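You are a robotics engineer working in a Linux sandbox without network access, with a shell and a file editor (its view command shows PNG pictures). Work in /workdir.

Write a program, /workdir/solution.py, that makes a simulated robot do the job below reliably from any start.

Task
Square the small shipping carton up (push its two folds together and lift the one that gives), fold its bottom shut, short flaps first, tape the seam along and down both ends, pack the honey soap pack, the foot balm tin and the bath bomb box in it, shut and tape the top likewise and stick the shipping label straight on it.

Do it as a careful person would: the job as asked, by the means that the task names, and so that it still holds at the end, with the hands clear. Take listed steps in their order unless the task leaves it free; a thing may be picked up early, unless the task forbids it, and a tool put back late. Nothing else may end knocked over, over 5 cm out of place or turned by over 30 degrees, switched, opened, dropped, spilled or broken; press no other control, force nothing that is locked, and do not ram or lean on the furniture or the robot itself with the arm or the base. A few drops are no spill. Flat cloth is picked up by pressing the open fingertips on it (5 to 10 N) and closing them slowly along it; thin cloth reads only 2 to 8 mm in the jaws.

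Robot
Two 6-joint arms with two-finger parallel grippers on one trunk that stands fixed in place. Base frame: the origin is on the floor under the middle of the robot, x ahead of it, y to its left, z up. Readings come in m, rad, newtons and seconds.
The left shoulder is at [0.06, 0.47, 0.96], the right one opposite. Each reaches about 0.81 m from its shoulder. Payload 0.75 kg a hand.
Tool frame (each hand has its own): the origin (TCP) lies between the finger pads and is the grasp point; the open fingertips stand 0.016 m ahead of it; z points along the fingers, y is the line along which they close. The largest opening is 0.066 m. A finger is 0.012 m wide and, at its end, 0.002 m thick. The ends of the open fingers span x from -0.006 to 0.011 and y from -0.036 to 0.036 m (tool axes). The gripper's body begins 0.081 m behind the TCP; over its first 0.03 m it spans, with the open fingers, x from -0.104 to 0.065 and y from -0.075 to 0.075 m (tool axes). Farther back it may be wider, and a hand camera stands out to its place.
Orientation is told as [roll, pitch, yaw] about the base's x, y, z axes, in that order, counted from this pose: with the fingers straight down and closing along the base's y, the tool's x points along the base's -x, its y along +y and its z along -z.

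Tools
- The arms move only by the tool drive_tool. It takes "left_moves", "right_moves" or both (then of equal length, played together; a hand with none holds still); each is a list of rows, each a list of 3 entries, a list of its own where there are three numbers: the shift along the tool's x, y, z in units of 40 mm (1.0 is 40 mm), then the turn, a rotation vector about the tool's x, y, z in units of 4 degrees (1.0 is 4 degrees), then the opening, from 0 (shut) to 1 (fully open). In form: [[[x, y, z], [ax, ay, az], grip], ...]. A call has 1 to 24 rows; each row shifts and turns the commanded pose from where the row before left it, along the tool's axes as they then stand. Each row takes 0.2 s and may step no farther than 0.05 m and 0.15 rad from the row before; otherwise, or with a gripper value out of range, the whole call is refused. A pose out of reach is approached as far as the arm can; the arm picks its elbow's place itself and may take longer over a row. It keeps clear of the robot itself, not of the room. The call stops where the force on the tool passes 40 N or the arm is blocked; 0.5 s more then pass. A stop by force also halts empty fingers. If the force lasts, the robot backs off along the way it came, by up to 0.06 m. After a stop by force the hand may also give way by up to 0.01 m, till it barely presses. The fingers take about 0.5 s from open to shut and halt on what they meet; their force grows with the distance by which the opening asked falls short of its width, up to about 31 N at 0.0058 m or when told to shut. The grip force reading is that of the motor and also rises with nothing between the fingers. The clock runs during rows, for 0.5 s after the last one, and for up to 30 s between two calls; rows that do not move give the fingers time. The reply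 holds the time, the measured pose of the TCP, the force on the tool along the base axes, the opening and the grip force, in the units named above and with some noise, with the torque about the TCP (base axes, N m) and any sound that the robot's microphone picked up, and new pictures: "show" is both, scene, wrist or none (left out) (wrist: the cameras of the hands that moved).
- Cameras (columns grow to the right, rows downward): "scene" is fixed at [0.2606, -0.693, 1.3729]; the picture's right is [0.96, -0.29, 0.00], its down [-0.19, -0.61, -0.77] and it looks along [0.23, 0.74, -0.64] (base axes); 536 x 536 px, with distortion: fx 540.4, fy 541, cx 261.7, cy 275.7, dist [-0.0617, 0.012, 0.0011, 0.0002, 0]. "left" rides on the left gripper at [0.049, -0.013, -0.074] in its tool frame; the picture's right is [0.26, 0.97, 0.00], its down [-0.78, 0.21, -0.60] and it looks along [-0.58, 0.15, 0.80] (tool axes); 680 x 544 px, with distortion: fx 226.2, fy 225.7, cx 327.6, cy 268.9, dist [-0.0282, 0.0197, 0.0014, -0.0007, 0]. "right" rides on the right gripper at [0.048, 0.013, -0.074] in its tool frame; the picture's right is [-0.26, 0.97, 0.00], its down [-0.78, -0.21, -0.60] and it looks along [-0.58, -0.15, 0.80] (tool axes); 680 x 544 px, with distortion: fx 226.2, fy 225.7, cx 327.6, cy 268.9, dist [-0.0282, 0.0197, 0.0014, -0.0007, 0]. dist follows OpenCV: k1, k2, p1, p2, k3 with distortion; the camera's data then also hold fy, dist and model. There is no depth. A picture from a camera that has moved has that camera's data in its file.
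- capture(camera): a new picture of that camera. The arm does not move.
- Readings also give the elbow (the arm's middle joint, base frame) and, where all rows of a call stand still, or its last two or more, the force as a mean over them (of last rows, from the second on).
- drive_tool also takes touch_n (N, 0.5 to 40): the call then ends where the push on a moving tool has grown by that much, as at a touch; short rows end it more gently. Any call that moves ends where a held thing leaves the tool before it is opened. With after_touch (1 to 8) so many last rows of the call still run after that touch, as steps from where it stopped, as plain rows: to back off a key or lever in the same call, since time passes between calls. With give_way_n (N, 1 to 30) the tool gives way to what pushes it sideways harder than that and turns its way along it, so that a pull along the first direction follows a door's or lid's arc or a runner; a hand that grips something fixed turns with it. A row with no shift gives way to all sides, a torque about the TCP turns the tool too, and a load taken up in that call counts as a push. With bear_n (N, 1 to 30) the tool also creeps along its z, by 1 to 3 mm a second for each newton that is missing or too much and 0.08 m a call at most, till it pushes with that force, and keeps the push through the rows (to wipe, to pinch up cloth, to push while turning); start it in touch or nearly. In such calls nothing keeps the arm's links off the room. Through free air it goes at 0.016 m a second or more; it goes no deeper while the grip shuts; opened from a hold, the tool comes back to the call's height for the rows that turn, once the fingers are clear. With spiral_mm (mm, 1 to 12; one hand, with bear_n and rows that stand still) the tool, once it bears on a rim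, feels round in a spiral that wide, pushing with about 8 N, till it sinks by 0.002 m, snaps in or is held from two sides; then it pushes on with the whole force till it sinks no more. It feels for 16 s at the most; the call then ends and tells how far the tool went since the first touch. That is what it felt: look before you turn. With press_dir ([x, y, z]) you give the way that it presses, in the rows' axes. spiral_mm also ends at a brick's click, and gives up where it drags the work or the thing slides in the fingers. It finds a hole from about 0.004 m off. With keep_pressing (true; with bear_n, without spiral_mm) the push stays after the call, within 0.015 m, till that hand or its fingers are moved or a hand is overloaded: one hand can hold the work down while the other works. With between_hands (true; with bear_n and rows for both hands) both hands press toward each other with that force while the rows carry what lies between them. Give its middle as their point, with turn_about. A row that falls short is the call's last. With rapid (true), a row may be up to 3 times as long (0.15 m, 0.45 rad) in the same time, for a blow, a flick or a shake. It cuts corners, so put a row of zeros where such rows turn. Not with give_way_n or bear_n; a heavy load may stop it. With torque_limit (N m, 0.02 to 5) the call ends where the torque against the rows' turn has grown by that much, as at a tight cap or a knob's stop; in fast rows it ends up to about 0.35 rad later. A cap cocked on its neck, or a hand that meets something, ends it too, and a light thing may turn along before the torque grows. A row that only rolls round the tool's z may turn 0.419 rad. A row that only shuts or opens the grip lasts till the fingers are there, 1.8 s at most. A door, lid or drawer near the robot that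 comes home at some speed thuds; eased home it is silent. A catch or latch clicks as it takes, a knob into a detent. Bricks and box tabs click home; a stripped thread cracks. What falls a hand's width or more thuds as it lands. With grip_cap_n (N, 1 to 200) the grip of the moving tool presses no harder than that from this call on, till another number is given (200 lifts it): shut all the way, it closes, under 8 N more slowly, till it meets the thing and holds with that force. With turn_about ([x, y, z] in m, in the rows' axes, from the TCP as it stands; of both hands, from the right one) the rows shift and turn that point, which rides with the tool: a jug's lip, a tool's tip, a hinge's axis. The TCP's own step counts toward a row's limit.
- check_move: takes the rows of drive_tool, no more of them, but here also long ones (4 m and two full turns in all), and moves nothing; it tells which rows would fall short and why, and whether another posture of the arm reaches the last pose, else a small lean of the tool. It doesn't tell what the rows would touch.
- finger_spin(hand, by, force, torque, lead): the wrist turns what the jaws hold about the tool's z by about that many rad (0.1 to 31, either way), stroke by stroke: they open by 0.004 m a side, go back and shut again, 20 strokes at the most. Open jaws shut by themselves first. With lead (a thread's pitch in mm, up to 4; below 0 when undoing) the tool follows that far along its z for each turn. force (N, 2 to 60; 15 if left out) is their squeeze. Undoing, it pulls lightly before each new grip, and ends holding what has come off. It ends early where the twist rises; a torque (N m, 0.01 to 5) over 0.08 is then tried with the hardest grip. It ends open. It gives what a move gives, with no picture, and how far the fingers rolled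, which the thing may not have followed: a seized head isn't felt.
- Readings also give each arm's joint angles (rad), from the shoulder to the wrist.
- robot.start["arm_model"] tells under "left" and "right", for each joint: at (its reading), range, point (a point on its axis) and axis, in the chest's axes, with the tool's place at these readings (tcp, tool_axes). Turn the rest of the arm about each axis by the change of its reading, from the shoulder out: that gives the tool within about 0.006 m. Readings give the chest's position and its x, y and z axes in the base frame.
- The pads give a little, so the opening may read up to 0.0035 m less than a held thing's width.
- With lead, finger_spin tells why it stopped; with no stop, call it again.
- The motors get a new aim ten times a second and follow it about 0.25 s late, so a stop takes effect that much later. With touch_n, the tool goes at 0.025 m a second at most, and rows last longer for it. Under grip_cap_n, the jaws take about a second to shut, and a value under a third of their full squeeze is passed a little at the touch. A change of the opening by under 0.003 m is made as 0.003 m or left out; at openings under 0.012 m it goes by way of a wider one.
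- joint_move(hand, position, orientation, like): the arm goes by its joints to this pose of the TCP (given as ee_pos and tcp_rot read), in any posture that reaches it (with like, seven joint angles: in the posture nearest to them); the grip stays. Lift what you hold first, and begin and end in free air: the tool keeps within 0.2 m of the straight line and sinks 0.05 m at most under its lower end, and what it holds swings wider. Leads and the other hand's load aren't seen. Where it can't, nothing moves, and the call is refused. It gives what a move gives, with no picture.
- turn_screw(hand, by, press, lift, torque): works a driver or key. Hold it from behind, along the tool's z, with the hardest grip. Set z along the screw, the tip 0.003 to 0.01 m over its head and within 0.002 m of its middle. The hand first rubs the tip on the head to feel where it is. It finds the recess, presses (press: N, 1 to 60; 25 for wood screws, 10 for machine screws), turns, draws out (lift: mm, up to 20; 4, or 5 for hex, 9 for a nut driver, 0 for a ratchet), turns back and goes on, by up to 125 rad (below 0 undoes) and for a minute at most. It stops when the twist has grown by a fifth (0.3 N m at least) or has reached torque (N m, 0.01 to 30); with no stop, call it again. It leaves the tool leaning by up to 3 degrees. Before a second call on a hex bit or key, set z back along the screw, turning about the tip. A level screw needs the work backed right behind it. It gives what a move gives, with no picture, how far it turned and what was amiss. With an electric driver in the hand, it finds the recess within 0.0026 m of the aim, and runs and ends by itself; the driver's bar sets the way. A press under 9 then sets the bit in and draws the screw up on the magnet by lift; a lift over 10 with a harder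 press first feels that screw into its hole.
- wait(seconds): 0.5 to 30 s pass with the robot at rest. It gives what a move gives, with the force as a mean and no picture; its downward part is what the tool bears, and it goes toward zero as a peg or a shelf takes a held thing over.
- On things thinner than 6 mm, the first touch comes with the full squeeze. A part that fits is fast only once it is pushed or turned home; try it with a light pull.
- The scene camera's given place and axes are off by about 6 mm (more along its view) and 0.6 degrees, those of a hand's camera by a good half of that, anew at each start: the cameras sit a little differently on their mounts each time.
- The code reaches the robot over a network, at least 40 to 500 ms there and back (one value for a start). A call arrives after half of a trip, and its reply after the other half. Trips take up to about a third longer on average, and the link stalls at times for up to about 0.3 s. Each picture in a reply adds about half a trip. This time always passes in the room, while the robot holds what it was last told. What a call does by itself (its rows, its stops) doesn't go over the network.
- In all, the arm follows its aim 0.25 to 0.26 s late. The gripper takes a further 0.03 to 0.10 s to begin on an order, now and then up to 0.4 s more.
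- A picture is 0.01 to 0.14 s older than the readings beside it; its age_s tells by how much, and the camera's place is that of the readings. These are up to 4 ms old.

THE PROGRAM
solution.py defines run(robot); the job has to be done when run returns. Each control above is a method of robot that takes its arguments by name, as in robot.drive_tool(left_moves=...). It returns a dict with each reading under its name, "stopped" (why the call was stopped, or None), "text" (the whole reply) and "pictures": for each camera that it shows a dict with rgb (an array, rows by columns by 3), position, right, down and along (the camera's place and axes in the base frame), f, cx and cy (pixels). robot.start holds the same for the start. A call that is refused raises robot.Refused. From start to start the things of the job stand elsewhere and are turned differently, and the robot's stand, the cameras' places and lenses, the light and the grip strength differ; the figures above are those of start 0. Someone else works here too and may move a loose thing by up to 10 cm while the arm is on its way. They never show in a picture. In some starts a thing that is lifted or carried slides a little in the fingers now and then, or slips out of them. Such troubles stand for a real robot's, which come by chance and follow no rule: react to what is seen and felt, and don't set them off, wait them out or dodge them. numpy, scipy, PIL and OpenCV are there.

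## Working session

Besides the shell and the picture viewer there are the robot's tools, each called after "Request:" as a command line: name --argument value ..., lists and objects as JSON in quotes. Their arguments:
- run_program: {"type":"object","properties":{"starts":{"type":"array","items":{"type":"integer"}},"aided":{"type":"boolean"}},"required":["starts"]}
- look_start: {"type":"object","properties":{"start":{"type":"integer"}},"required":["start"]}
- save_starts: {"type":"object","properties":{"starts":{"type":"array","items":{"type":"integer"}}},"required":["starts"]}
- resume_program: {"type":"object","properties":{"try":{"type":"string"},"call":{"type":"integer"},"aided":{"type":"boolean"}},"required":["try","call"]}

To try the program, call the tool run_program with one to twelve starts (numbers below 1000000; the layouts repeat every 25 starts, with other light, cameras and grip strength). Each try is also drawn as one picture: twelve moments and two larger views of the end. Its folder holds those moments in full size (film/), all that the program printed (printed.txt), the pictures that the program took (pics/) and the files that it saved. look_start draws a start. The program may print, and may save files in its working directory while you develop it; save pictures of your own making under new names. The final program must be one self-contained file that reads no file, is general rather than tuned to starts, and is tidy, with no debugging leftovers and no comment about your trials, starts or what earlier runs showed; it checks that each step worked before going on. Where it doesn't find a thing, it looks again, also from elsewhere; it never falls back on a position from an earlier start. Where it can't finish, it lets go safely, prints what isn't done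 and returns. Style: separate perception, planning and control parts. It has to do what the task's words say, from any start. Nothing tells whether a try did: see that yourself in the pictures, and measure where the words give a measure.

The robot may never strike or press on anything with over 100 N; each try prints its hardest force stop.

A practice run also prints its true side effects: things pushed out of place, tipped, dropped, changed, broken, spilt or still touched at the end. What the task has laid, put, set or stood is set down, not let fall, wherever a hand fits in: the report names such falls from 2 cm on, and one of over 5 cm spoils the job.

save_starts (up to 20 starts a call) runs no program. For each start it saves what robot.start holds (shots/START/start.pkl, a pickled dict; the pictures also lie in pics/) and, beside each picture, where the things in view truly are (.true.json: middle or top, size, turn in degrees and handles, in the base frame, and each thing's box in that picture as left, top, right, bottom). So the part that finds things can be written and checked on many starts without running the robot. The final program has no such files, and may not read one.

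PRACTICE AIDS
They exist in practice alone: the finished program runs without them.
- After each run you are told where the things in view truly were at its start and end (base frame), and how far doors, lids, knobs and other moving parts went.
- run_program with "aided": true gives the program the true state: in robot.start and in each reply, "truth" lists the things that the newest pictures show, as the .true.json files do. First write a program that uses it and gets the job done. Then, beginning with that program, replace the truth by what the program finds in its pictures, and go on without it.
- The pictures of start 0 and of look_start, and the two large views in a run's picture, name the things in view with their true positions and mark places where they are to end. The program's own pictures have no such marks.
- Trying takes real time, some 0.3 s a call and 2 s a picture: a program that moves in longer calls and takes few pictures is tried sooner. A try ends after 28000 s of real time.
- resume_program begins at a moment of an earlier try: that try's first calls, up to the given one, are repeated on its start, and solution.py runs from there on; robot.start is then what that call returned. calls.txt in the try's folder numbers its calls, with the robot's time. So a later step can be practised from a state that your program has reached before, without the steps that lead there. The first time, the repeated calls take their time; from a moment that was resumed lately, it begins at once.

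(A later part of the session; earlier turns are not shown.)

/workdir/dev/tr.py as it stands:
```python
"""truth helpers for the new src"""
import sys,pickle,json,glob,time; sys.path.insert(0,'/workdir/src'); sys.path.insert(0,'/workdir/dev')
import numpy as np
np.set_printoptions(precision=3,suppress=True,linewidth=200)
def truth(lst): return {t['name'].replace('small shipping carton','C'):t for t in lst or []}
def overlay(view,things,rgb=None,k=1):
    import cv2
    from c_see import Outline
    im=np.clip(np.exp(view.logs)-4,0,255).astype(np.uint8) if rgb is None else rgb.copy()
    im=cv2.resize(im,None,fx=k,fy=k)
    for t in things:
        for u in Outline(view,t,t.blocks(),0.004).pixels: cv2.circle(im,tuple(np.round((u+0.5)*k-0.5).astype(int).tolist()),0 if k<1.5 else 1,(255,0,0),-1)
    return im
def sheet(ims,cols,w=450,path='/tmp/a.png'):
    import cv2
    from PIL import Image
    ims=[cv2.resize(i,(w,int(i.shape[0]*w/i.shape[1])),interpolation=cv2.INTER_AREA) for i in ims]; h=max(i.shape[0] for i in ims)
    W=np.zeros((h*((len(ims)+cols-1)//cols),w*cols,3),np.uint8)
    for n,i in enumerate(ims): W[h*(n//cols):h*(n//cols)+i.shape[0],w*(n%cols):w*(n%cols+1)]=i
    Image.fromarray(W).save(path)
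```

```bash
cd /workdir && cat src/d_plan.py
```

```text
from d_ways import *

# ======================================================================
# Planning: postures, ways through free air and choice among ways of working
# ======================================================================

AMPLE = 0.012
ENOUGH = 0.005
PACKING_LIFT = 0.185
TILTS = (0, 20, -20, -38, 34)
ASIDE, BETWEEN = np.array([0.5, 0.42]), np.array([0.38, 0.05])
DABS = ((0.03, 0), (0.0, 0), (-0.025, 0), (-0.048, 0), (0.048, 0))
ARRANGEMENTS = list(itertools.product((1, -1), repeat=2))
REST = np.array([5.0, -25.0, 110.0, 0.0, 85.0, -60.0]) * DEG
SURVEY = np.array([[45, 15, 85, 5, 60, 10], [70, -10, 100, -20, 70, 115], [65, 10, 110, -40, 80, -25],
                   [75, -20, 145, 85, -35, 90], [45, 15, 100, 160, -40, -5], [15, 0, 110, -155, -50, -20],
                   [35, 25, 70, -160, -90, 15], [-10, -5, 120, 0, 65, -90]]) * DEG


def leeway(qs):
    """How far a series of postures keeps from joint limits, jumps, a straight wrist and the own forearm, in m."""
    limits = 0.1 * np.minimum(qs - JOINT_MIN, JOINT_MAX - qs).min()
    smooth = 0.03 * (1.5 - np.abs(np.diff(qs, axis=0)).max(initial=0))
    straight = 0.1 * (np.abs(qs[:, 4]).min() - 0.06)
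    cramped = 0.1 * (2.2 - np.abs(qs[:, 4]) - 0.45 * np.maximum(0, np.sign(qs[:, 4]) * -np.cos(qs[:, 5]))).min()
    return min(limits, smooth, straight, cramped)


def sweep(linkage, first, last, width, held):
    """The blocks of an arm, and of what it holds, on the way from one posture to another."""
    found = []
    for q in np.linspace(first, last, 2 + int(np.abs(last - first).max() / (5 * DEG))):
        pose = linkage.forward(q)
        found += [arm_blocks(linkage, q, width), pose.p + held @ pose.R.T]
    return np.concatenate(found)


def halts(linkage, first, last):
    """Postures that cut a swing into pieces over which the hand keeps near a straight line."""
    places = np.array([linkage.forward(q).p for q in np.linspace(first, last, 9)])
    stray = np.linalg.norm(places - np.linspace(places[0], places[-1], 9), axis=1).max()
    if stray < 0.14 and places[:, 2].min() > places[[0, -1], 2].min() - 0.03:
        return [last]
    middle = (first + last) / 2
    return halts(linkage, first, middle) + halts(linkage, middle, last)


def ways_out(linkage, q):
    """Postures above and behind a posture, by way of which it may be left or reached."""
    pose = linkage.forward(q)
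    poses = [pose.but(0.06 * Z), pose.but(0.14 * Z), pose.back(0.06), pose.back(0.06).but(0.1 * Z)]
    found = [other for other in (linkage.nearest(p, q) for p in poses) if other is not None and np.abs(other - q).max() < 1.5]
    return [q] + found + [q - np.array([0, 0.35, 0, 0, 0, 0]), np.concatenate([[q[0] / 2, -0.3, 1.45], q[3:]])]


def route(linkage, start, goal, width, obstacles, held=NOTHING):
    """Postures by which the arm swings clear of the obstacles from one posture to another."""
    outs, ins = ways_out(linkage, start), ways_out(linkage, goal)
    paths = [[start, a, b, goal] for a in outs for b in ins]
    paths += [[start, a, middle, b, goal] for a in outs for b in ins for middle in (outs[-1], ins[-1])]
    paths.sort(key=lambda path: sum(0.3 + np.abs((b - a) * (2, 2, 2, 1, 1, 0.5)).max()
                                    for a, b in zip(path, path[1:]) if a is not b))
    known = {}

    def room(a, b):
        if (id(a), id(b)) not in known:
            known[id(a), id(b)] = clearance(sweep(linkage, a, b, width, held), obstacles)
        return known[id(a), id(b)]

    tightest = min(room(start, start), room(goal, goal))
    for wanted in (0.025, 0.012, 0.004):
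        for path in paths:
            if all(room(a, b) >= min(wanted, room(a, a) - 0.002, room(b, b) - 0.002) and room(b, b) >= min(wanted, tightest)
                   for a, b in zip(path, path[1:])):
                return [q for a, b in zip(path, path[1:]) if a is not b for q in halts(linkage, a, b)]
    raise Failed("no free way for the arm")


def spot_of(carton):
    return np.append(carton.middle[:2], carton.azimuth)


def apart(spot, other):
    return np.linalg.norm((spot - other) * (1, 1, 0.002))


class Stroke:
    """A way that a hand can follow: its postures, the blocks of the arm at each, and the least room it leaves.

    The partner is the other hand's stroke, and the places are those of the thing that is moved.
    """

    def __init__(self, room, hand=None, way=None, postures=None, blocks=None, partner=None, places=()):
        self.room, self.hand, self.way = room, hand, way
        self.postures, self.blocks, self.partner, self.places = postures, blocks, partner, places

    @property
    def hands(self):
        return {self.hand} | (set() if self.partner is None else self.partner.hands)

    @property
    def swept(self):
        return np.concatenate([self.blocks.reshape(-1, 8, 3), NOTHING if self.partner is None else self.partner.swept]
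                              + [place.blocks() for place in self.places])


def best(strokes, wanted=AMPLE):
    """The first stroke with the room that is wanted, or else the one with the most."""
    top = Stroke(-1.0)
    for stroke in strokes:
        top = max(top, stroke, key=lambda one: one.room)
        if top.room >= wanted:
            break
    return top


class Planner:
    """Chooses among ways, and chooses where the carton is to stand for them."""

    def __init__(self, world):
        self.world = world
        self.linkage = {hand: world.rig.linkage(hand) for hand in HANDS}
        self.fixed = np.concatenate([TRUNK, world.leaflet.blocks(), world.feeder.blocks()])
        self.floor = -1.0

    def obstacles(self, moved):
        """The fixed things, and the loose ones but for the carton and those that are named as moved."""
        return np.concatenate([self.fixed] + [thing.bulk() for name, thing in self.world.things.items()
                                              if name not in ("carton", LABEL.name, *moved)])

    def strokes(self, hand, ways, near=NOTHING, partner=None, together=False, held=NOTHING, others=NOTHING, places=(), moved=()):
        """Strokes along the ways. The fingers may touch what is near; the partner moves along or has ended its way."""
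        linkage, near, around = self.linkage[hand], np.concatenate([near, TABLE_TOP]), self.obstacles(moved)
        others = np.concatenate([around, others])
        for way in ways:
            slack = min([AMPLE if partner is None else partner.room] + [linkage.slack(pose) for pose in way])
            if slack <= max(self.floor, 0.0):
                yield Stroke(slack - AMPLE)
                continue
            for qs in np.unwrap([linkage.postures(pose) for pose in way], axis=0).swapaxes(0, 1):
                room = min(slack, leeway(qs))
                if room <= max(self.floor, 0.0):
                    yield Stroke(room - AMPLE)
                    continue
                bodies = np.array([body_blocks(linkage, q) for q in qs])
                blocks = np.concatenate([bodies, [np.concatenate([finger_blocks(p), p.p + held @ p.R.T]) for p in way]], 1)
                room = min(room, clearance(blocks.reshape(-1, 8, 3), others, AMPLE),
                           clearance(bodies.reshape(-1, 8, 3), near, AMPLE) + 0.008)
                if places and room > self.floor:
                    allowance = max(0.002, 0.008 - clearance(places[0].blocks(), around, AMPLE))
                    room = min(room, clearance(np.concatenate([place.blocks() for place in places]), around, AMPLE) + allowance)
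                if partner is not None and room > self.floor:
                    pairs = zip(blocks, partner.blocks) if together else [(blocks.reshape(-1, 8, 3), partner.blocks[-1])]
                    room = min([room] + [clearance(a, b, 0.025) - 0.005 for a, b in pairs])
                yield Stroke(room, hand, way, qs, blocks, partner, places)

    def pair(self, first, second):
        """The best stroke of those that second gives for each of the first strokes as its partner."""
        return best(stroke for one in first
                    for stroke in (second(one) if one.room > max(self.floor, 0.0) else [one]))

    def both(self, left_ways, right_ways, places):
        """The right hand's stroke, with the left hand's as its partner that moves along."""
        right_ways = list(right_ways)
        return self.pair(self.strokes("left", left_ways, places=places),
                         lambda left: self.strokes("right", right_ways, NOTHING, left, True, places=places))

    def watch(self, hand, point, obstacles):
        return best(self.strokes(hand, watch_ways(hand, point), others=obstacles + 0.03 * Z))

    def putting(self, hand, grip, lift, obstacles=NOTHING, moved=GOODS_NAMES):
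        return best(self.strokes(hand, [[grip.but(lift * Z), grip]], others=obstacles, moved=moved))

    def transfer(self, good, goals, lift, obstacles, moved):
        """The stroke that takes one of the goods to the first goal, given with its grip, that a hand can bring it to."""
        picks = {}

        def strokes():
            for (goal, grip), hand in ((pair, hand) for pair in itertools.islice(goals, 700) for hand in HANDS):
                if self.putting(hand, grip, lift, obstacles, moved).room <= 0:
                    continue
                for k, twin in sorted(enumerate(twins(good)), key=lambda one: -one[1].R[:, 0] @ goal.R[:, 0]):
                    pick = grip.carried(goal, twin)
                    key = hand, k, round(pick.R[2, 0], 2)
                    if key not in picks:
                        picks[key] = self.putting(hand, pick.but(width=OPEN), lift, obstacles, moved).room
                    if picks[key] > 0:
                        places = carry(twin, goal, lift)
                        yield from self.strokes(hand, [transfer_way(pick, places)], others=obstacles, places=places, moved=moved)

        return best(strokes(), ENOUGH)

    def arranging(self, carton, arrangement):
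        """The room that the left hand has to bring the goods into the carton in an arrangement."""
        return min(max(self.putting("left", grip, PACKING_LIFT).room for _, grip in slots(carton, good, arrangement))
                   for good in GOODS)

    def arrangement(self, carton):
        return max(ARRANGEMENTS, key=lambda one: self.arranging(carton, one))

    def packing(self, carton):
        yield Stroke(self.arranging(carton, self.arrangement(carton)))

    def packing_in(self, good, carton, arrangement, moved=()):
        return self.transfer(good, slots(carton, good, arrangement), PACKING_LIFT, carton.blocks(), [good.name, *moved])

    def free_places(self, good, near):
        """Places for one of the goods on the free table, the nearest to a point first."""
        spots = map(np.array, itertools.product(np.arange(0.22, 0.63, 0.025), np.arange(-0.15, 0.55, 0.025)))
        taken = np.concatenate([self.obstacles([good.name]), self.world.carton.blocks()])
        for spot, yaw in itertools.product(sorted(spots, key=lambda one: np.linalg.norm(one - near)), (0, 45, 90, 135)):
            if yaw < max(good.symmetry, 1):
                goal = good.centred(spot, about_z((azimuth_of(SHOULDER["left"][:2] - spot) + yaw) * DEG)).resting(TABLE + 0.002)
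                if self.world.margin(goal.blocks()) > 0.02 and clearance(goal.blocks(), taken) > 0.03:
                    yield goal

    def putting_down(self, good, goals):
        grips = ((twin, grip_on(twin, tilt)) for goal in goals for tilt in TILTS for twin in twins(goal))
        return self.transfer(good, grips, 0.06, self.world.carton.blocks(), [good.name])

    def parking(self, good, carton, moved):
        """The stroke that takes one of the goods to where it is out of the way and can be packed from later.

        If no hand reaches both places, the stroke takes it to where the left hand can go on with it.
        """
        arrangement = self.arrangement(carton)
        aside = (goal for goal in self.free_places(good, ASIDE) if self.packing_in(goal, carton, arrangement, moved).room > ENOUGH)
        between = (goal for goal in self.free_places(good, BETWEEN) if np.linalg.norm(goal.p - good.p) > 0.05
                   and self.putting("left", grip_on(goal, 20).but(width=OPEN), 0.06, moved=[good.name]).room > ENOUGH)
        direct = self.putting_down(good, itertools.islice(aside, 12))
        return direct if direct.room > 0 else self.putting_down(good, between)

    def drag(self, carton, goal):
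        """The stroke that turns the flat carton toward a goal by one of its corners, or else shifts it there."""
        yaw = np.clip(goal.azimuth - carton.azimuth, -30, 30)
        corners = [np.array([x, 0, z]) for x in (0.165, -0.165) for z in (0.105, -0.105, 0.0)] if abs(yaw) > 2.5 else []
        turns = sorted(((trailing_places(carton, pin, share * yaw), pin) for pin in corners for share in (1, 0.5)),
                       key=lambda one: apart(spot_of(one[0][-1]) * (1, 1, 3), spot_of(goal) * (1, 1, 3)))
        shifts = [(carry(carton, carton.centred(carton.middle + share * (goal.middle - carton.middle)), 0.0), along * X)
                  for share in (1, 0.5) for along in (0.0, 0.05, -0.05)]
        return best((stroke for places, pin in turns + shifts for hand in HANDS[::-1]
                     if min(self.world.margin(np.array([place.middle + place.R @ pin, place.middle])) for place in places) > 0.015
                     for stroke in self.strokes(hand, drag_ways(places, pin), places=places)), ENOUGH)

    def opening(self, carton):
        """The right hand's stroke that first opens the flat carton, with the left hand's stop as its partner."""
        return self.pair(self.strokes("left", [stop_way(carton)]),
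                         lambda stop: self.strokes("right", [opening_way(carton)], partner=stop))

    def bending(self, carton):
        """The right hand's stroke that opens the carton wide, with the left hand's stop as its partner."""
        stop = best(self.strokes("left", [stop_way(carton) + stop_leaving_way(carton)]))
        stroke = best(self.strokes("right", [sum(bending_ways(carton), [])]))
        stroke.partner, stroke.room = stop, min(stroke.room, stop.room)
        return stroke

    def lugging(self, carton, *goals, lift=0.0, flip=np.zeros(3)):
        """The stroke of a hand that takes the carton by a flap to the first of the goals that it can."""
        blocks, pinches = carton.blocks(), []
        for hand, side in (("left", NEAR), ("right", FAR), ("left", LEFT), ("right", RIGHT)):
            for way in pinch_ways(carton, side, (0.0, 0.025, -0.025), (0, 20, -20, 35, -35, 48, -48)):
                if (carton.flap(side) < 20 and best(self.strokes(hand, [way])).room > max(self.floor, 0.0)
                        and clearance(way[1].p + HAND_BODY @ way[1].R.T, blocks, 0.01) > 0.003):
                    pinches.append((hand, way))
        return best((stroke for goal in goals if pinches for places in [carry(carton, goal, lift, flip)] for hand, way in pinches
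                     for stroke in self.strokes(hand, [lugging_way(way, places)], places=places)), 0.008)

    def caging(self, carton, goal):
        """Both hands slide the shut carton to a goal."""
        places = carry(carton, goal, 0.0)
        return self.both(*(corner_ways(places, hand, (45, 30, 60), 0.005, 7) for hand in HANDS), places)

    def moving(self, carton, goal):
        """The stroke that brings the carton to a goal, or else the first of two that do."""
        mover = self.drag if carton.flat else self.caging if carton.shut else self.lugging
        direct = mover(carton, goal)
        if direct.room > ENOUGH / 2:
            return direct
        ends = spot_of(carton), spot_of(goal)
        shifts = itertools.product(np.arange(-0.12, 0.07, 0.03), np.arange(-0.12, 0.13, 0.04), range(-60, 61, 20))
        vias = (carton.placed(spot, spot[2]) for spot in sorted((np.mean(ends, 0) + shift for shift in shifts),
                                                                key=lambda one: sum(apart(one, end) ** 2 for end in ends)))
        for via in itertools.islice((via for via in vias if self.footing(via) > 0), 60):
            first = mover(carton, via)
            if first.room > ENOUGH / 2 and mover(via, goal).room > ENOUGH / 2:
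                return first
        return direct

    def shaping(self, shapes, left, right):
        """Both hands pinch opposite flaps and take the carton through these shapes."""
        return self.both(shaping_ways(shapes, left), shaping_ways(shapes, right), shapes)

    def truing(self, carton):
        return self.shaping([carton, carton.bent(0, 90 + 2 * np.sign(90 - carton.fold)).centred(carton.middle)], NEAR, FAR)

    def splaying(self, carton):
        start = carton.flap([LEFT, RIGHT])
        return self.shaping([carton.folded([LEFT, RIGHT], start + f * (-75 - start)) for f in steps(0, 1, 0.2)], LEFT, RIGHT)

    def turning(self, carton):
        """Both hands squeeze the carton and turn it over."""
        return best(self.both(*(corner_ways(places, hand, (20,), TURNING_AXIS, 12) for hand in HANDS), places)
                    for places in (turning_places(carton, sense) for sense in (1, -1)))

    def standing_up(self, carton, station):
        """The stroke that stands the lying carton up, at its station or else somewhere near."""
        nearby = (station.placed(carton.middle + (x, y, 0), carton.azimuth + yaw)
                  for yaw, x, y in itertools.product((30, 60, 0, -30), (0, -0.05), (0.05, 0, -0.05)))
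        goals = [goal for goal in (station, *nearby) if self.footing(goal) > 0]
        return self.lugging(carton, *goals, lift=0.025, flip=-np.pi / 2 * X)

    def squaring(self, carton, station):
        yield self.opening(carton)
        yield self.bending(carton.bent(0, 20))
        slid = carton.at(carton.p - 0.03 * carton.R[:, 0])
        yield Stroke(clearance(slid.bent(0, 135).blocks(), self.obstacles(())))
        yield self.standing_up(slid.bent(0, 90), station)
        yield self.standing_up(carton.bent(0, 90), station)

    def short_flap(self, carton, side):
        """One hand pinches another flap, then the other hand hooks the short flap."""
        hand, brace = HANDS if side == NEAR else HANDS[::-1]
        hook = best(self.strokes(hand, [hook_way(carton, side)]))
        if hook.room <= max(self.floor, 0.0):
            return hook
        pinches = pinch_ways(carton, FAR, (0.04, 0.025)) if side == NEAR else pinch_ways(carton, LEFT, (0.06, 0.03, 0.0))
        return self.pair(self.strokes(brace, pinches, carton.blocks()),
                         lambda pinch: self.strokes(hand, [hook.way], partner=pinch))

    def long_flaps(self, carton):
        """One hand folds its flap and stays on it while the other folds its own. A pinch braces a first flap that is fresh."""
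        near = carton.folded([RIGHT, LEFT], 90).blocks()
        first, second = sorted((("right", RIGHT), ("left", LEFT)), key=lambda one: carton.flap(one[1]) < BENT)

        def at(place):
            def forks(hand, side, partner=None):
                return self.strokes(hand, fork_ways(carton, side, place), near, partner)

            pinches = self.strokes("left", pinch_ways(carton, LEFT, (-place,)), near)
            leading = best(forks(*first)) if carton.flap(first[1]) > BENT else self.pair(pinches, lambda one: forks(*first, one))
            return self.pair([leading], lambda one: forks(*second, one))

        return best(map(at, (0.0, -0.03)))

    def hold(self, carton):
        return best(self.strokes("left", hold_ways(carton), carton.folded(range(4), 90).blocks()))

    def taping(self, carton, gun):
        """The gun's stroke from the far to the near end."""
        way = [pose for coming, rolling in tape_ways(carton, gun) for pose in coming + rolling]
        return best(self.strokes("right", [way], carton.blocks(), held=gun.bulk(), moved=[GUN.name]))

    def steady(self, carton, taping):
        """The left hand's stroke that holds the carton while the gun goes over its second half."""
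        return best(self.strokes("left", steady_ways(carton), carton.blocks(), others=taping.blocks[10:].reshape(-1, 8, 3)))

    def fetching(self, gun):
        return best(self.strokes("right", gun_ways(gun), moved=[GUN.name]))

    def peeling(self, label, carton):
        """The left hand's stroke that takes the label off the feeder, which its fingers come close to."""
        without_feeder = copy.copy(self)
        without_feeder.fixed = np.concatenate([TRUNK, self.world.leaflet.blocks()])
        return best(without_feeder.strokes("left", peeling_ways(label),
                                           self.world.feeder.blocks(), others=carton.blocks()))

    def laying(self, carton):
        """The left hand's stroke that lays the label."""
        return best(self.strokes("left", laying_ways(carton), carton.blocks()))

    def dabbing(self, carton, places, laying=None):
        """The right hand's stroke that presses the label on; the left hand may still hold it."""
        holder = NOTHING if laying is None else laying.blocks[-4:].reshape(-1, 8, 3)
        return best(self.strokes("right", dabbing_ways(carton, places), carton.blocks(), others=holder))

    def labelling(self, carton):
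        laying = self.laying(carton)
        yield laying
        yield self.dabbing(carton, DABS[:1], laying) if laying.way else laying
        yield self.dabbing(carton, DABS)
        yield self.peeling(self.world.things[LABEL.name], carton)

    def short_flaps(self, carton):
        square = carton.bent(0, 90).centred(carton.middle)
        if carton.flap(FAR) < LEVEL:
            yield self.short_flap(square.folded(NEAR, 90), FAR)
        if carton.flap(NEAR) < LEVEL:
            yield self.short_flap(square, NEAR)
            yield self.truing(carton)

    def sealing(self, carton):
        shut = carton.folded(range(4), 90)
        taping = self.taping(shut, gun_in_hand())
        yield taping
        yield self.hold(shut)
        yield self.steady(shut, taping) if taping.way else taping
        if min(carton.flap([RIGHT, LEFT])) < BENT:
            yield self.long_flaps(carton.folded([FAR, NEAR], 90))

    def footing(self, carton):
        """The room that a standing carton has to the table's edges and to the fixed things."""
        blocks, overhang = carton.blocks(), 0.02 if carton.angles[5] < BENT else 0.045
        return min((self.world.margin(blocks[:4]) + overhang) / 2, clearance(blocks, self.obstacles(()), AMPLE))

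    def room_for(self, carton, work, floor=-1.0):
        """The least room in a piece of work; the count stops as soon as it is down to the floor."""
        self.floor, room = floor, self.footing(carton)
        strokes = work(carton)
        while room > floor and (stroke := next(strokes, None)):
            room = min(room, stroke.room)
        self.floor = -1.0
        return room

    def station(self, carton, work, azimuths):
        """The carton turned and shifted to a place nearby where the work has room, and that room."""
        def room_at(spot, floor):
            return self.room_for(carton.placed(spot, spot[2]), work, floor)

        top = here = spot_of(carton)
        room = self.room_for(carton, work)
        spots = list(map(np.array, itertools.product(np.arange(0.28, 0.58, 0.03), np.arange(-0.32, 0.2, 0.03), azimuths)))
        for size in (None, 0.015, 0.015, 0.008, 0.008):
            if size:
                spots = [top + np.array(step) * (size, size, 400 * size) for step in itertools.product((-1, 0, 1), repeat=3)]
            for spot in sorted(spots, key=lambda one: apart(one, here)):
                if room < 0.008 and (found := room_at(spot, floor := max(room, -0.03) + 0.0005)) > floor:
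                    top, room = spot, found
        floor = min(room, 0.008) - 0.002
        for step in np.diag([0.01, 0.01, 3.0]):
            up, down = (len(list(itertools.takewhile(lambda k: room_at(top + k * way, floor) > floor, (1, 2, 3))))
                        for way in (step, -step))
            top = top + step * (up - down) / 2
        return carton.placed(top, top[2]), room
```

```bash
cd /workdir && cat src/d_ways.py; cat dev/devjob.py; cat solution.py
```

```text
from c_see import *

# ======================================================================
# Planning: the ways of the hands for each piece of work
#
# A way is a list of poses that begins in free air. Where a piece of work
# can be done in several ways, they come in the order of preference.
# ======================================================================

PINCH_OPENING = 0.036
FRICTION_RADIUS = 0.15
GUN_HANG = 51.2 * DEG
GUN_GRIP = np.array([-0.195, 0.032, -0.007])
ROLLER_IN_HAND = np.array([0.164, 0.032, 0.119])
ROLLER_RADIUS = 0.012
GUN_HANDLE = 0.02
TURNING_AXIS = -0.028
LABEL_ASIDE = 0.035
LABEL_HANG = 33
CREASE_FORCE = (6.0, 6.0, 4.5, 4.5)


def ramp(value, *points):
    """Piecewise linear through (value, result) points."""
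    return np.interp(value, *zip(*points))


def steps(first, last, size):
    return np.linspace(first, last, 1 + max(1, int(np.ceil(abs(last - first) / size))))


def carry(thing, goal, lift, flip=np.zeros(3)):
    """A thing's places as it is lifted, turned by flip about its own axes, and set down at the goal."""
    yaw = azimuth_of((goal.R @ (thing.R @ turn(flip)).T)[:, 0]) * DEG
    shift = goal.middle - thing.middle
    size = max(np.linalg.norm(shift) / 0.06, abs(yaw) / 0.3, np.linalg.norm(flip) / 0.3, 1)
    aloft = [thing.centred(thing.middle + f * shift, about_z(f * yaw) @ thing.R @ turn(f * flip)) for f in steps(0, 1, 1 / size)]
    return [thing] + [place.resting(TABLE + lift) for place in aloft[:-1] + [goal]] + [goal]


def holding(grip, places):
    """The poses of a hand that keeps its grip on a thing through its places."""
    return [grip.carried(places[0], place) for place in places]


def bracing(pose, way):
    """The poses of a hand that stays where it is and takes up the level pushes of the other hand's way."""
    return [pose.but(push=pose.push - other.push * (1, 1, 0)) for other in way]


def watch_ways(hand, point):
    """Where a hand's camera has a point in the part of its picture that the fingers leave free."""
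    toward = azimuth_of(point - SHOULDER[hand])
    for distance, elevation, swerve in itertools.product((0.22, 0.3, 0.38), (58, 45, 72, 30), (0, 25, -25)):
        yield [Pose(point, aim(toward + SIDE[hand] * swerve, elevation), OPEN).back(distance)]


def twins(good):
    """The good with its axes turned in each way that leaves its shape as it is."""
    return [good.at(good.p, good.R @ about_z(a * DEG)) for a in range(0, 360, good.symmetry or 30)]


def grip_on(good, tilt):
    """A grip across the top of one of the goods, along its y, with the wrist tilted toward its x."""
    R = good.R @ axes(-np.sin(tilt * DEG) * X - np.cos(tilt * DEG) * Z, X)
    return tip_at(good.p + (good.shape[..., 2].max() - 0.015) * good.R[:, 2], R, np.ptp(good.shape[..., 1]) + 0.004)


def transfer_way(grip, places):
    """Come from above, take a thing through its places, and leave upward."""
    way = holding(grip, places)
    return [grip.but(0.06 * Z, OPEN), grip.but(width=OPEN)] + way[1:] + [way[-2].but(0.02 * Z)]


def slots(carton, good, arrangement):
    """Places for one of the goods in the carton, out of the short flaps' sweep, and the grips that fit in there.

    The hand leans toward the carton's middle, both across and along the seam.
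    """
    end, side = arrangement
    for along, across in {SOAP.name: ((-0.03, -0.027), (-0.03, 0.027)), TIN.name: ((0.03, -0.033 * side),),
                          BOMB.name: ((0.028, 0.033 * side),)}[good.name]:
        R = carton.R @ about_y((-8 if end * along > 0 else 4) * DEG) @ about_z(-np.sign(across) * 90 * DEG)
        goal = good.centred(carton.middle + carton.R @ (end * along, across, 0), R).resting(TABLE + 2 * CARD + 0.006)
        yield goal, grip_on(goal, 20)


def drag_ways(places, pin):
    """Slide the flat carton under the shut fingertips, pressed on a point that is counted from its middle."""
    points = [np.append((place.middle + place.R @ pin)[:2], TABLE + 2 * CARD + 0.002) for place in places]
    for yaw in (0, 90, -90, 180):
        way = [tip_at(point, aim(yaw, 90), 0.0) for point in points]
        yield [way[0].but(0.05 * Z)] + way + [way[-1].but(0.05 * Z)]


def trailing_places(carton, pin, yaw):
    """The flat carton's places as it swings round behind a point that is dragged sideways."""
    pivot = carton.middle - carton.R @ pin * FRICTION_RADIUS ** 2 / (pin @ pin)
    return [carton.carried(Pose(pivot, np.eye(3)), Pose(pivot, about_z(a * DEG))) for a in steps(0, yaw, 6)]


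def stop_pose(carton, elevation):
    """The left fingertips on the table, against the lying carton's near fold."""
    c, s = np.cos(elevation * DEG), np.sin(elevation * DEG)
    point = carton.p - (LENGTH / 2 + CARD * np.sin(carton.fold * DEG) + 0.011 * s) * carton.R[:, 0]
    return tip_at(np.append(point[:2], TABLE + 0.006 * c), aim(carton.azimuth, elevation), OPEN, -4 * Z)


def stop_way(carton):
    outside = stop_pose(carton, 70 if carton.fold < 45 else 45).but(-0.005 * carton.R[:, 0], push=(0, 0, 0))
    return [outside.but(0.035 * Z), outside]


def stop_leaving_way(carton):
    """The stop at the upright near wall, and its way out from under that wall before it leans over."""
    stop, seam = stop_pose(carton.bent(0, 90), 45), carton.R[:, 0]
    return [stop, stop.but(-0.015 * seam + 0.03 * Z, push=(0, 0, 0)), stop.but(-0.12 * seam + 0.16 * Z, push=(0, 0, 0))]


def far_fold(carton, fold):
    """Where the far and the left wall of the lying carton meet when it is opened to an angle."""
    return carton.p + carton.R @ (LENGTH / 2 * X + WIDTH * heading(fold))


def opening_way(carton):
    """Push the far fold toward the near one and lift it, so that the creases give and it stays a little open."""
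    seam, R = carton.R[:, 0], aim(carton.azimuth + 180, 50)

    def pose(fold, force):
        return tip_at(far_fold(carton, fold) + 0.0035 * seam - 0.005 * Z, R, OPEN, -force * seam)

    outside, leaving = pose(2, 0).but(0.012 * seam), pose(22, 0).but(0.025 * seam)
    return ([outside.but(0.035 * Z), outside, pose(2, 2).but(push=-2 * seam - 3 * Z), pose(2, 11).but(push=-11 * seam - 2 * Z)]
            + [pose(a, ramp(a, (25, 11), (60, 7))) for a in (5, 10, 20, 30, 45, 60, 45, 30)] + [pose(24, 2), leaving])


def straddle_pose(carton, fold, push=(0, 0)):
    """The right hand astride the far fold, one finger on the far wall and one on the left wall."""
    seam = carton.R[:, 0]
    place = far_fold(carton, fold) - ramp(fold, (70, 0.03), (92, 0.022), (135, 0.002)) * seam + 0.007 * Z
    return Pose(place, aim(carton.azimuth + 180, 70, 90), OPEN, -push[0] * seam - push[1] * Z)


def bending_ways(carton):
    """The three parts of opening the carton wide: half way, to square, and beyond so that it comes back square."""
    seam, start = carton.R[:, 0], min(carton.fold, 85)
    beside = straddle_pose(carton, start).but(0.02 * seam + 0.003 * Z)
    half = [beside.but(0.04 * Z), beside] + [straddle_pose(carton, a, (4, 0)) for a in steps(start, max(start, 50), 10)]
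    square = [straddle_pose(carton, a, (5, ramp(a, (80, 0), (92, 10)))) for a in steps(max(start, 50), 92, 10)]
    beyond = [straddle_pose(carton, a, (ramp(a, (92, 5), (105, 1), (135, 4)), ramp(a, (100, 20), (115, 8), (137, 13))))
              for a in steps(92, 137, 8)]
    back = [straddle_pose(carton, a).but(0.004 * Z) for a in (135, 120, 105)]
    return half, square, beyond + back + [back[-1].but(0.05 * Z)]


def pinch_ways(carton, side, places=(0.0,), tilts=(0, 20, -20, 35, -35)):
    """Onto a flap's free edge, at a place along its hinge."""
    hinge, along, _ = carton.hinge(side)
    outward, _ = carton.flap_axes(side, carton.flap(side))
    for tilt, place, facing in itertools.product(np.array(tilts) * DEG, places, (1, -1)):
        R = axes(np.sin(tilt) * along - np.cos(tilt) * outward, facing * along)
        grip = Pose(hinge + 0.06 * outward + place * along, R, PINCH_OPENING)
        yield [grip.but(0.04 * outward), grip]


def lugging_way(pinch, places):
    """Pinch a flap and take the carton through its places by it."""
    return pinch[:1] + holding(pinch[1], places) + [pinch[0].carried(places[0], places[-1])]


def shaping_ways(shapes, side):
    """Pinch a flap and keep hold of it while the carton goes through these shapes."""
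    for ways in zip(*(pinch_ways(shape, side) for shape in shapes)):
        yield ways[0][:1] + [way[1] for way in ways] + ways[-1][:1]


def corner_ways(places, hand, elevations, height, force):
    """The open fingertips astride an upright corner, so that two hands hold the shut carton along its diagonal."""
    side = SIDE[hand]
    point = side * ((LENGTH / 2 + CARD) * X - (WIDTH / 2 + CARD) * Y + OPEN / 2 * heading(125)) + height * Z

    def pose(place, elevation, facing, gap=0.0):
        ahead, tips = side * place.R @ heading(145), facing * place.R @ heading(55)
        down = np.tan(elevation * DEG) * (tips * tips[2] - Z)
        return tip_at(place.middle + place.R @ point - (gap + 0.008 * np.sin(np.arctan(np.linalg.norm(down)))) * ahead,
                      axes(ahead + down, cross(tips, ahead + down)), OPEN, (gap == 0) * force * side * place.R @ heading(162))

    for how in itertools.product(elevations, (1, -1)):
        first, last = ([pose(place, *how, 0.04).but(0.04 * Z), pose(place, *how, 0.008)] for place in (places[0], places[-1]))
        yield first + [pose(place, *how) for place in places] + last[::-1]


def turning_places(carton, sense):
    """The carton's places as it is lifted off its open flaps, turned over about its diagonal and set down."""
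    axis = Pose(carton.middle + TURNING_AXIS * Z, np.eye(3))
    places = [carton.carried(axis, Pose(np.append(axis.p[:2], TABLE + 0.18), turn(sense * a * carton.R @ heading(145))))
              for a in steps(0, np.pi, 0.3)]
    return [carton] + places + [places[-1].resting(TABLE + 0.002)]


def finger_on_flap(carton, side, angle, radius, elevation, lean, facing):
    """A fingertip just over a flap's outer face. The hand comes from outside and leans along the hinge."""
    hinge, along, out = carton.hinge(side)
    outward, face = carton.flap_axes(side, angle)
    ahead = -np.cos(elevation * DEG) * out - np.sin(elevation * DEG) * Z
    R = axes(np.cos(lean * DEG) * ahead - np.sin(lean * DEG) * along, facing * along)
    return tip_at(hinge + radius * outward + 0.003 * face, R), R[:, 1] * np.sign(-R[:, 1] @ out)


def creasing_push(carton, side, angle):
    """The push that folds a flap on to an angle."""
    return -ramp(angle - carton.flap(side), (0, 0), (15, CREASE_FORCE[side])) * carton.flap_axes(side, angle)[1]


def hook_way(carton, side):
    """Bend a short flap far into the carton, so that it stays level. The outer finger's pad does not slide on the card
    and so keeps the carton square. The hand leans to the right, for which its tips keep to the left."""
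    facing, way = 1 if side == NEAR else -1, []
    for a in steps(min(carton.flap(side), 80) - 12, 162, 15):
        pose, inward = finger_on_flap(carton, side, a, ramp(a, (30, 0.062), (90, 0.052), (162, 0.049)),
                                      ramp(a, (0, 70), (45, 75), (90, 85), (135, 88), (160, 98)), 32 * facing, facing)
        way.append(pose.but(0.015 * inward + 0.048 * carton.across, 0.03, creasing_push(carton, side, a)))
    return [way[0].back(0.03)] + way


def fork_pose(carton, side, place, width, *finger):
    pose, inward = finger_on_flap(carton, side, *finger)
    return pose.but(place * carton.R[:, 0] - width / 2 * inward, width)


def fork_ways(carton, side, place):
    """Fold a long flap down with the upper finger; the lower one ends against the wall."""
    out = carton.wall(side)[2]
    for lean, facing in itertools.product((0, 20, -20, 35, -35), (1, -1)):
        way = [fork_pose(carton, side, place, ramp(a, (-30, 0.03), (20, OPEN)), a, ramp(a, (20, 0.062), (50, 0.049), (90, 0.047)),
                         ramp(a, (-45, 25), (0, 40), (20, 50)), lean, facing).but(push=creasing_push(carton, side, a))
               for a in steps(min(carton.flap(side), 60) - 15, 90, 13)]
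        yield [way[0].but(0.01 * out + 0.02 * Z)] + way + [way[-1].but(-0.003 * out)]


def steady_ways(carton):
    """Hold the shut carton by its left top edge, clear of the tape."""
    out = carton.wall(LEFT)[2]
    for lean, place, facing in itertools.product((0, 20, 35), (0.04, 0.0), (1, -1)):
        pose = fork_pose(carton, LEFT, place, 0.045, 90, 0.032, 48, lean, facing)
        yield [pose.but(0.02 * out + 0.04 * Z), pose.but(0.01 * out + 0.02 * Z), pose]


def hold_ways(carton):
    """Close both long flaps with one finger on each, near the end where the tape arrives last."""
    seam = carton.R[:, 0]
    for lean, facing in itertools.product((0.0, 0.15, 0.3), (-1, 1)):
        way = [tip_at(seam_point(carton, -0.07, 0, 0.064 * np.cos(a * DEG)),
                      axes(ramp(a, (50, lean + 0.3), (80, lean)) * seam - Z, facing * seam),
                      min(OPEN, 2 * (0.079 - 0.064 * np.sin(a * DEG)))) for a in steps(45, 90, 10)]
        yield [way[0].back(0.04)] + way


def gun_ways(gun):
    """Onto the lying gun's handle from above, and up until the gun hangs free."""
    for swerve in (0, 6, -6, 12, -12):
        grip = Pose(gun.p + gun.R @ GUN_GRIP, axes(-Z, gun.R @ heading(swerve)), 0.046)
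        yield [grip.but(0.07 * Z), grip, grip.but(0.08 * Z), grip.but(0.26 * Z)]


def gun_in_hand():
    """The tape gun in tool axes, as it hangs from a hand that took it from above."""
    nose = np.array([np.sin(GUN_HANG), 0, np.cos(GUN_HANG)])
    return GUN_FROM_AHEAD.at(ROLLER_IN_HAND, np.stack([nose, -Y, cross(nose, -Y)], 1))


def tape_ways(carton, gun):
    """The legs of a taping stroke for a gun given in tool axes: up the far wall, along the top, down the near wall.

    Each leg is the way up to where the roller is just off the card, and the way over which it rolls.
    """
    seam, end = carton.R[:, 0], LENGTH / 2 + CARD + ROLLER_RADIUS

    def roller(along, up, lean, push=(0, 0)):
        c, s = np.cos(lean * DEG), np.sin(lean * DEG)
        nose, roll = s * seam - c * Z, c * seam + s * Z
        R = np.stack([nose, roll, cross(nose, roll)], 1) @ gun.R.T
        return Pose(seam_point(carton, along, 0, up) - R @ gun.p, R, 0.0, push[0] * seam + push[1] * Z)

    far = ([roller(end + 0.015, 0.06, -5).but(-0.03 * carton.across), roller(end + 0.022, -0.02, -8), roller(end + 0.012, -0.063, -10)],
           [roller(end, up, -10, (-force, 0)) for up, force in ((-0.063, 6.5), (-0.012, 6.5), (-0.003, 4))])
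    top = ([roller(end + 0.003, 0.022, -8), roller(0.106, 0.024, -6), roller(0.106, 0.017, -5)],
           [roller(along, ROLLER_RADIUS, lean, (0, -8)) for along, lean in ((0.106, -5), (0.055, 0), (-0.005, 8), (-0.055, 10), (-0.107, 10))])
    near = ([roller(-0.107, 0.022, 35), roller(-end - 0.012, 0.022, 50), roller(-end - 0.012, -0.006, 53)],
            [roller(-end, up, 53, (6.5, 0)) for up in (-0.006, -0.065)])
    return far, top, near, ([roller(-0.15, -0.065, 40), roller(-0.18, -0.03, 25), roller(-0.19, 0.04, 10)], [])


def peeling_ways(label):
    """Onto the label's free end, and up and over the feeder so that it peels off."""
    ahead = label.R[:, 0]
    for elevation, roll in itertools.product((20, 30), (-90, 90)):
        grip = Pose(label.p - 0.055 * ahead + 0.005 * Z, aim(azimuth_of(ahead), elevation, roll), 0.024)
        yield ([grip.but(-0.035 * ahead + 0.04 * Z), grip.but(-0.03 * ahead + 0.012 * Z), grip]
               + [grip.but(x * ahead + z * Z) for x, z in ((0.002, 0.015), (0.012, 0.04), (0.025, 0.07), (0.025, 0.1), (0, 0.15))])


def label_in_hand(grip):
    """The peeled label in tool axes, for a grip with the jaws' y up or down."""
    droop = 13 * DEG * np.sign(-grip.R[2, 1])
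    ahead = np.cos(droop) * Z + np.sin(droop) * Y
    return LABEL.at(0.055 * ahead, np.stack([ahead, X, cross(ahead, X)], 1))


def label_place(carton):
    """The label as it is to lie on the carton: along the seam, on the left flap."""
    return LABEL.at(seam_point(carton, 0, LABEL_ASIDE), carton.R)


def laying_ways(carton):
    """Touch down with the hanging label's far end, lower the held end round it, and draw the fingers out."""
    seam, end = carton.R[:, 0], label_place(carton).p + 0.057 * carton.R[:, 0]
    for roll in (-90, 90):
        arc = [Pose(end + 0.111 * (np.sin(a * DEG) * Z - np.cos(a * DEG) * seam) + 0.002 * Z, aim(carton.azimuth, 20, roll), 0.0)
               for a in steps(LABEL_HANG, 6, 9)]
        loose = arc[-1].but(0.004 * Z, 0.012)
        yield [arc[0].but(0.04 * Z)] + arc + [loose, loose.but(-0.04 * seam + 0.006 * Z), loose.but(-0.05 * seam + 0.07 * Z)]


def dabbing_ways(carton, places):
    """The shut fingertips over places along the label, and down on each."""
    label = label_place(carton)
    for elevation, swerve, roll in itertools.product((60, 48), (20, 0, 40), (0, 180, 90, -90)):
        R = aim(carton.azimuth + 90 + swerve, elevation, roll)
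        spots = [tip_at(label.p + label.R @ (along, across, 0.003), R, 0.0) for along, across in places]
        yield [spots[0].but(0.05 * Z)] + [spot.but(lift * Z) for spot in spots for lift in (0.014, 0.0, 0.014)]
"""the real Job with logging against the truth, checkpoints and a stop"""
import sys,os,glob,pickle,time,traceback,warnings; warnings.filterwarnings('ignore')
sys.path.insert(0,'/workdir/dev')
from tr import truth
import f_work,g_job,c_see,e_ctl
from g_job import *
_log=open('log.txt','a',buffering=1)
def log(*a): print(*a,file=_log)
def mm(v): return '['+' '.join('%.0f'%x for x in np.atleast_1d(v)*1e3)+']'
def ints(v): return '['+' '.join('%.0f'%x for x in np.atleast_1d(v))+']'
LIMIT=2400
TRACE=set()
class Spy:
    where=None
    def __init__(s,robot): s.robot=robot; s.start=robot.start; s.Refused=robot.Refused; s.n=0; s.time=robot.start['time']; s.truth={}; s.last=robot.start
    def __getattr__(s,name):
        def call(**k):
            r=getattr(s.robot,name)(**k); s.n+=1
            if 'time' in r: s.time=r['time']; s.last=r
            if s.time-s.start['time']>LIMIT: raise RuntimeError('dev time limit')
            if name=='capture': s.truth.update(truth(r.get('truth')))
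            else: s.truth={}
            if r.get('heard'): log('      heard',r['heard'],'#%d'%s.n,s.where(r) if s.where else '')
            if r.get('stopped'): log('      STOP',r['stopped'][:90],'#%d'%s.n,*(f"{h}{mm(r[h+'_ee_pos'])} F{ints(r[h+'_ft_force'])}" for h in HANDS))
            return r
        return call
NAMES={'tape gun':'blue tape gun','label':'shipping label'}
def against(thing,T):
    if thing is None: return 'None'
    if thing.name!='carton':
        t=T.get(NAMES.get(thing.name,thing.name)); p=thing.p+(thing.R@[-.1415,.0505,0] if thing.name==GUN.name else 0)
        o=f'{thing.name[:9]} {mm(p)} {azimuth_of(thing.R[:,0]):.0f}'
        return o+(f" err{mm(p-t['centre'])} yaw {t['yaw']} tilt {t['tilt']}" if t else '')
    o=f'carton {mm(thing.middle)} az{thing.azimuth:.1f} {ints(thing.angles[:5])}'
    C=thing.blocks().mean(1); W=[np.array(t['centre']) for k,t in T.items() if k=='C' or k.endswith(' wall')]
    if W:
        E=np.array([C[np.linalg.norm(C[:4]-w,axis=1).argmin()]-w for w in W]); o+=f' err{mm(E.mean(0))}~{np.linalg.norm(E-E.mean(0),axis=1).max()*1e3:.0f}'
        A={}
        for k,t in T.items():
            if k.endswith(' flap'):
                H=[thing.wall(i)[0]+s*HINGE_HEIGHT[i]*thing.R[:,2] for s in (1,-1) for i in range(4)]
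                A[int(np.linalg.norm(np.array(H)-t['pivot'],axis=1).argmin())]=t['now']
        g=lambda r:' '.join('%.0f'%A[i] if i in A else '?' for i in r)
        o+=f" true fold {T.get('C left wall',{}).get('now','?')} [{g(range(4))}] [{g(range(4,8))}] yaw {T.get('C',{}).get('yaw','?')} tilt {T.get('C',{}).get('tilt','?')}"
    return o
class DevControl(Control):
    verbose=False
    def tell(s,tag,hands):
        o=f'    {tag} #{s.robot.n}'
        for h in hands:
            a=s.arm[h]; o+=f' {h[0].upper()}{mm(a.now.p)} lag{mm(a.lag)} a{np.linalg.norm(turn_vector(a.now.R.T@a.pose.R))/DEG:.1f} w{a.width*1e3:.1f} F{ints(a.force)}'
        log(o)
    def follow(s,step=0.02,angle=0.1,hold=0,**ways):
        f=sys._getframe(1)
        while f.f_code.co_name in ('follow','grip','pinch') : f=f.f_back
        name=f.f_code.co_name; e_ctl.ROWS_PER_CALL=2 if name+'/2' in TRACE else 24
        if name in TRACE and all(isinstance(w,list) for w in ways.values()):
            for k,poses in enumerate(zip(*ways.values())):
                super().follow(step,angle,0,**dict(zip(ways,poses))); s.tell(f'  {name}.{k}',ways); s.job.peek()
            return
        super().follow(step,angle,hold,**ways)
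        if name=='steer':
            if name in TRACE: s.tell('  steer '+' '.join(ints(s.arm[h].pose.push) for h in ways),ways); s.job.peek()
        elif name not in ('begin','settle','press'): s.tell(f'{name}:{f.f_lineno}',ways)
    def press(s,*a,**k):
        r=super().press(*a,**k); s.tell('press '+' '.join(mm(v) for v in r.values()),k); return r
class DevJob(Job):
    def __init__(s,robot):
        f_work.Control=DevControl; super().__init__(Spy(robot)); s.spy=s.control.robot
        s.control.job=s
        def where(r):
            if 'right' not in s.held: return ''
            g=s.held['right'].carried(ORIGIN,s.arm['right'].linkage.forward(np.delete(r['right_joint angles'],2)))
            return 'roller'+mm((g.p-seam_point(s.carton))@s.carton.R)
        s.spy.where=where
        def wrap_(mod,name):
            real=getattr(c_see,name)
            def call(*a):
                t0=time.process_time(); r=real(*a); views=a[-1]
                shown=r.carried(ORIGIN,a[1]) if name=='gun_in_view' else r
                log(f'  {name} #{s.spy.n} t{s.spy.time:.0f}',against(shown,s.spy.truth),'' if r is None else f'agree {agreement(shown,views):.2f}',f'{time.process_time()-t0:.0f}s')
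                if r is None: log('     expected',against(a[0][0] if name=='locate' else a[0],s.spy.truth))
                with open('looks.pkl','ab') as f: pickle.dump((name,s.spy.n,a[:-1],[(v.camera,v.q,v.call,v.table_hue,v.known) for v in views],s.world.rig.errors,dict(s.spy.truth),r),f)
                return r
            setattr(mod,name,call)
        wrap_(f_work,'locate'); wrap_(f_work,'confirm'); wrap_(g_job,'gun_in_view')
    def peek(s,camera='scene'):
        s.spy.capture(camera=camera); log('        ',against(s.carton,s.spy.truth).split(' err')[-1],*[against(t.carried(ORIGIN,s.arm[h].now),s.spy.truth) for h,t in s.held.items()])
    def set_roller(s,leg):
        r=super().set_roller(leg); log('    roller in hand',mm(s.held['right'].p)); s.peek(); return r
    def hook(s,side):
        super().hook(side); log('  flap seen at',s.carton.flap(side)); s.save(s.k)
    def look(s,*cameras):
        views=super().look(*cameras)
        for k,v in enumerate(views): v.call=s.spy.n-len(views)+1+k
        return views
    def survey(s):
        super().survey(); T=truth(s.spy.start.get('truth'))
        for t in s.world.things.values(): log('  ',against(t,T))
        log('   edge %.2f leaflet'%-s.world.margin(np.array([0.0,-0.1,0])),mm(s.world.leaflet.p),'offsets',(s.world.rig.errors[[*range(6),*range(18,24)]]/DEG).round(1),'seal',mm(s.folding_station.middle[:2]),round(s.folding_station.azimuth),'pack',mm(s.packing_station.middle[:2]),round(s.packing_station.azimuth))
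    def ready(s,name,planning):
        k=super().ready(name,planning); log(f'  ready for {sys._getframe(1).f_code.co_name} #{s.spy.n} {k.hand} room {k.room*1e3:.0f}',(f'to {mm(k.places[-1].middle)} {azimuth_of(k.places[-1].R[:,0]):.0f}' if k.places else '')); s.save(s.k); return k
    def find(s,*g):
        r=super().find(*g); s.save(s.k); return r
    def save(s,k):
        state={n:v for n,v in vars(s).items() if n not in ('control','spy','views')}
        with open('state.pkl','ab') as f: pickle.dump((s.spy.n,s.spy.time,s.spy.last['right_ee_pos'],s.spy.last['left_ee_pos'],k,state),f)
    def restore(s):
        st=s.spy.start
        for name in sorted(glob.glob('/workdir/runs/*/state.pkl'),reverse=True):
            hit=None
            with open(name,'rb') as f:
                while True:
                    try: n,t,r,l,k,state=pickle.load(f)
                    except Exception: break
                    if -0.06<st['time']-t<8 and np.allclose(r,st['right_ee_pos'],atol=1e-3) and np.allclose(l,st['left_ee_pos'],atol=1e-3): hit=n,k,state
            if hit:
                n,k,state=hit; vars(s).update(state); s.control.arm=s.arm; [setattr(t,'shape',GUN.shape) for t in s.world.things.values() if t.name==GUN.name]; s.spy.n=n; s.plan=Planner(s.world); log('restored',name,n,k); return k
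        raise RuntimeError('no checkpoint')
def go(robot,stop=None,tries=2,job=DevJob,limit=2400,trace=()):
    global LIMIT; LIMIT=limit; TRACE.update(trace)
    j=job(robot); first=j.restore() if robot.start['time']>0 else 0; words=''
    try:
        for k,(words,step) in list(enumerate(j.steps()))[first:]:
            j.k=k
            if k: j.save(k)
            if k==stop: break
            log(f'== {k} {words} #{j.spy.n} t{j.spy.time:.0f} cpu{time.process_time():.0f}')
            for attempt in range(tries):
                try:
                    if attempt: j.recover()
                    step(); break
                except Failed as e:
                    log('!! FAILED',e,' < '.join(f'{x.name}:{x.lineno}' for x in traceback.extract_tb(e.__traceback__)[:0:-1]),f'#{j.spy.n}')
            else: print('gave up at',words); break
        log(f'== end #{j.spy.n} t{j.spy.time:.0f} cpu{time.process_time():.0f}')
    except Exception: log(traceback.format_exc()); print('crash at',words)
import os,sys
os.environ['OMP_NUM_THREADS']=os.environ['OPENBLAS_NUM_THREADS']='1'
sys.path.insert(0,'/workdir/dev')
import devjob
def run(robot): devjob.go(robot,tries=1,limit=1200,trace=['label'])
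```

```bash
cd /workdir && grep -h "^==" runs/070_start0/log.txt runs/070_start1/log.txt runs/068_start2/log.txt runs/071_start2/log.txt; ls -la --time-style=full-iso runs/070_start1/ | head -20; nproc; free -g
```

```text
== 0 find the things #0 t0 cpu1
== 1 make room #65 t86 cpu21
== 2 square the carton up #135 t186 cpu25
== 3 stand it up #222 t310 cpu42
== 4 fold the short flaps of the bottom #247 t346 cpu45
== 5 fold the long flaps of the bottom #395 t524 cpu54
== 6 tape the seam of the bottom #495 t646 cpu60
== end #575 t767 cpu77
== 0 find the things #0 t0 cpu1
== 1 make room #65 t100 cpu19
== 2 square the carton up #132 t210 cpu22
== 3 stand it up #213 t339 cpu35
== 4 fold the short flaps of the bottom #238 t380 cpu38
== 5 fold the long flaps of the bottom #408 t618 cpu50
== 6 tape the seam of the bottom #508 t760 cpu58
== 7 turn the carton over #611 t944 cpu62
== end #818 t1528 cpu294
== 6 tape the seam of the bottom #603 t797 cpu1
== 7 turn the carton over #743 t978 cpu6
== 8 pack the goods #807 t1055 cpu8
== end #972 t1301 cpu21
== 9 fold the short flaps of the top #972 t1302 cpu1
== 10 fold the long flaps of the top #1070 t1441 cpu6
== 11 tape the seam of the top #1163 t1570 cpu12
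== end #1185 t1604 cpu13
total 4956
drwxr-xr-x   4 agent agent    4096 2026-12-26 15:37:04.037689952 +0000 .
drwxr-xr-x 105 agent agent    4096 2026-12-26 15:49:12.933657218 +0000 ..
-rw-r--r--   1 agent agent   17799 1970-01-01 00:00:00.000000000 +0000 calls.txt
drwxr-xr-x   2 agent agent    4096 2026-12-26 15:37:03.949689956 +0000 film
-rw-r--r--   1 agent agent 1106138 1970-01-01 00:00:00.000000000 +0000 film.png
-rw-r--r--   1 agent agent   19305 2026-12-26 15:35:51.653693202 +0000 log.txt
-rw-r--r--   1 agent agent 3239868 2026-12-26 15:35:40.041693724 +0000 looks.pkl
drwxr-xr-x   2 agent agent   12288 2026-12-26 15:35:27.714338820 +0000 pics
-rw-r--r--   1 agent agent      32 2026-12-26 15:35:51.653693202 +0000 printed.txt
-rw-r--r--   1 agent agent     183 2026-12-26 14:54:50.385475160 +0000 solution.py
-rw-r--r--   1 agent agent  638463 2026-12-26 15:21:29.021731942 +0000 state.pkl
2
               total        used        free      shared  buff/cache   available
Mem:               3           0           3           0           0           3
Swap:              0           0           0
```

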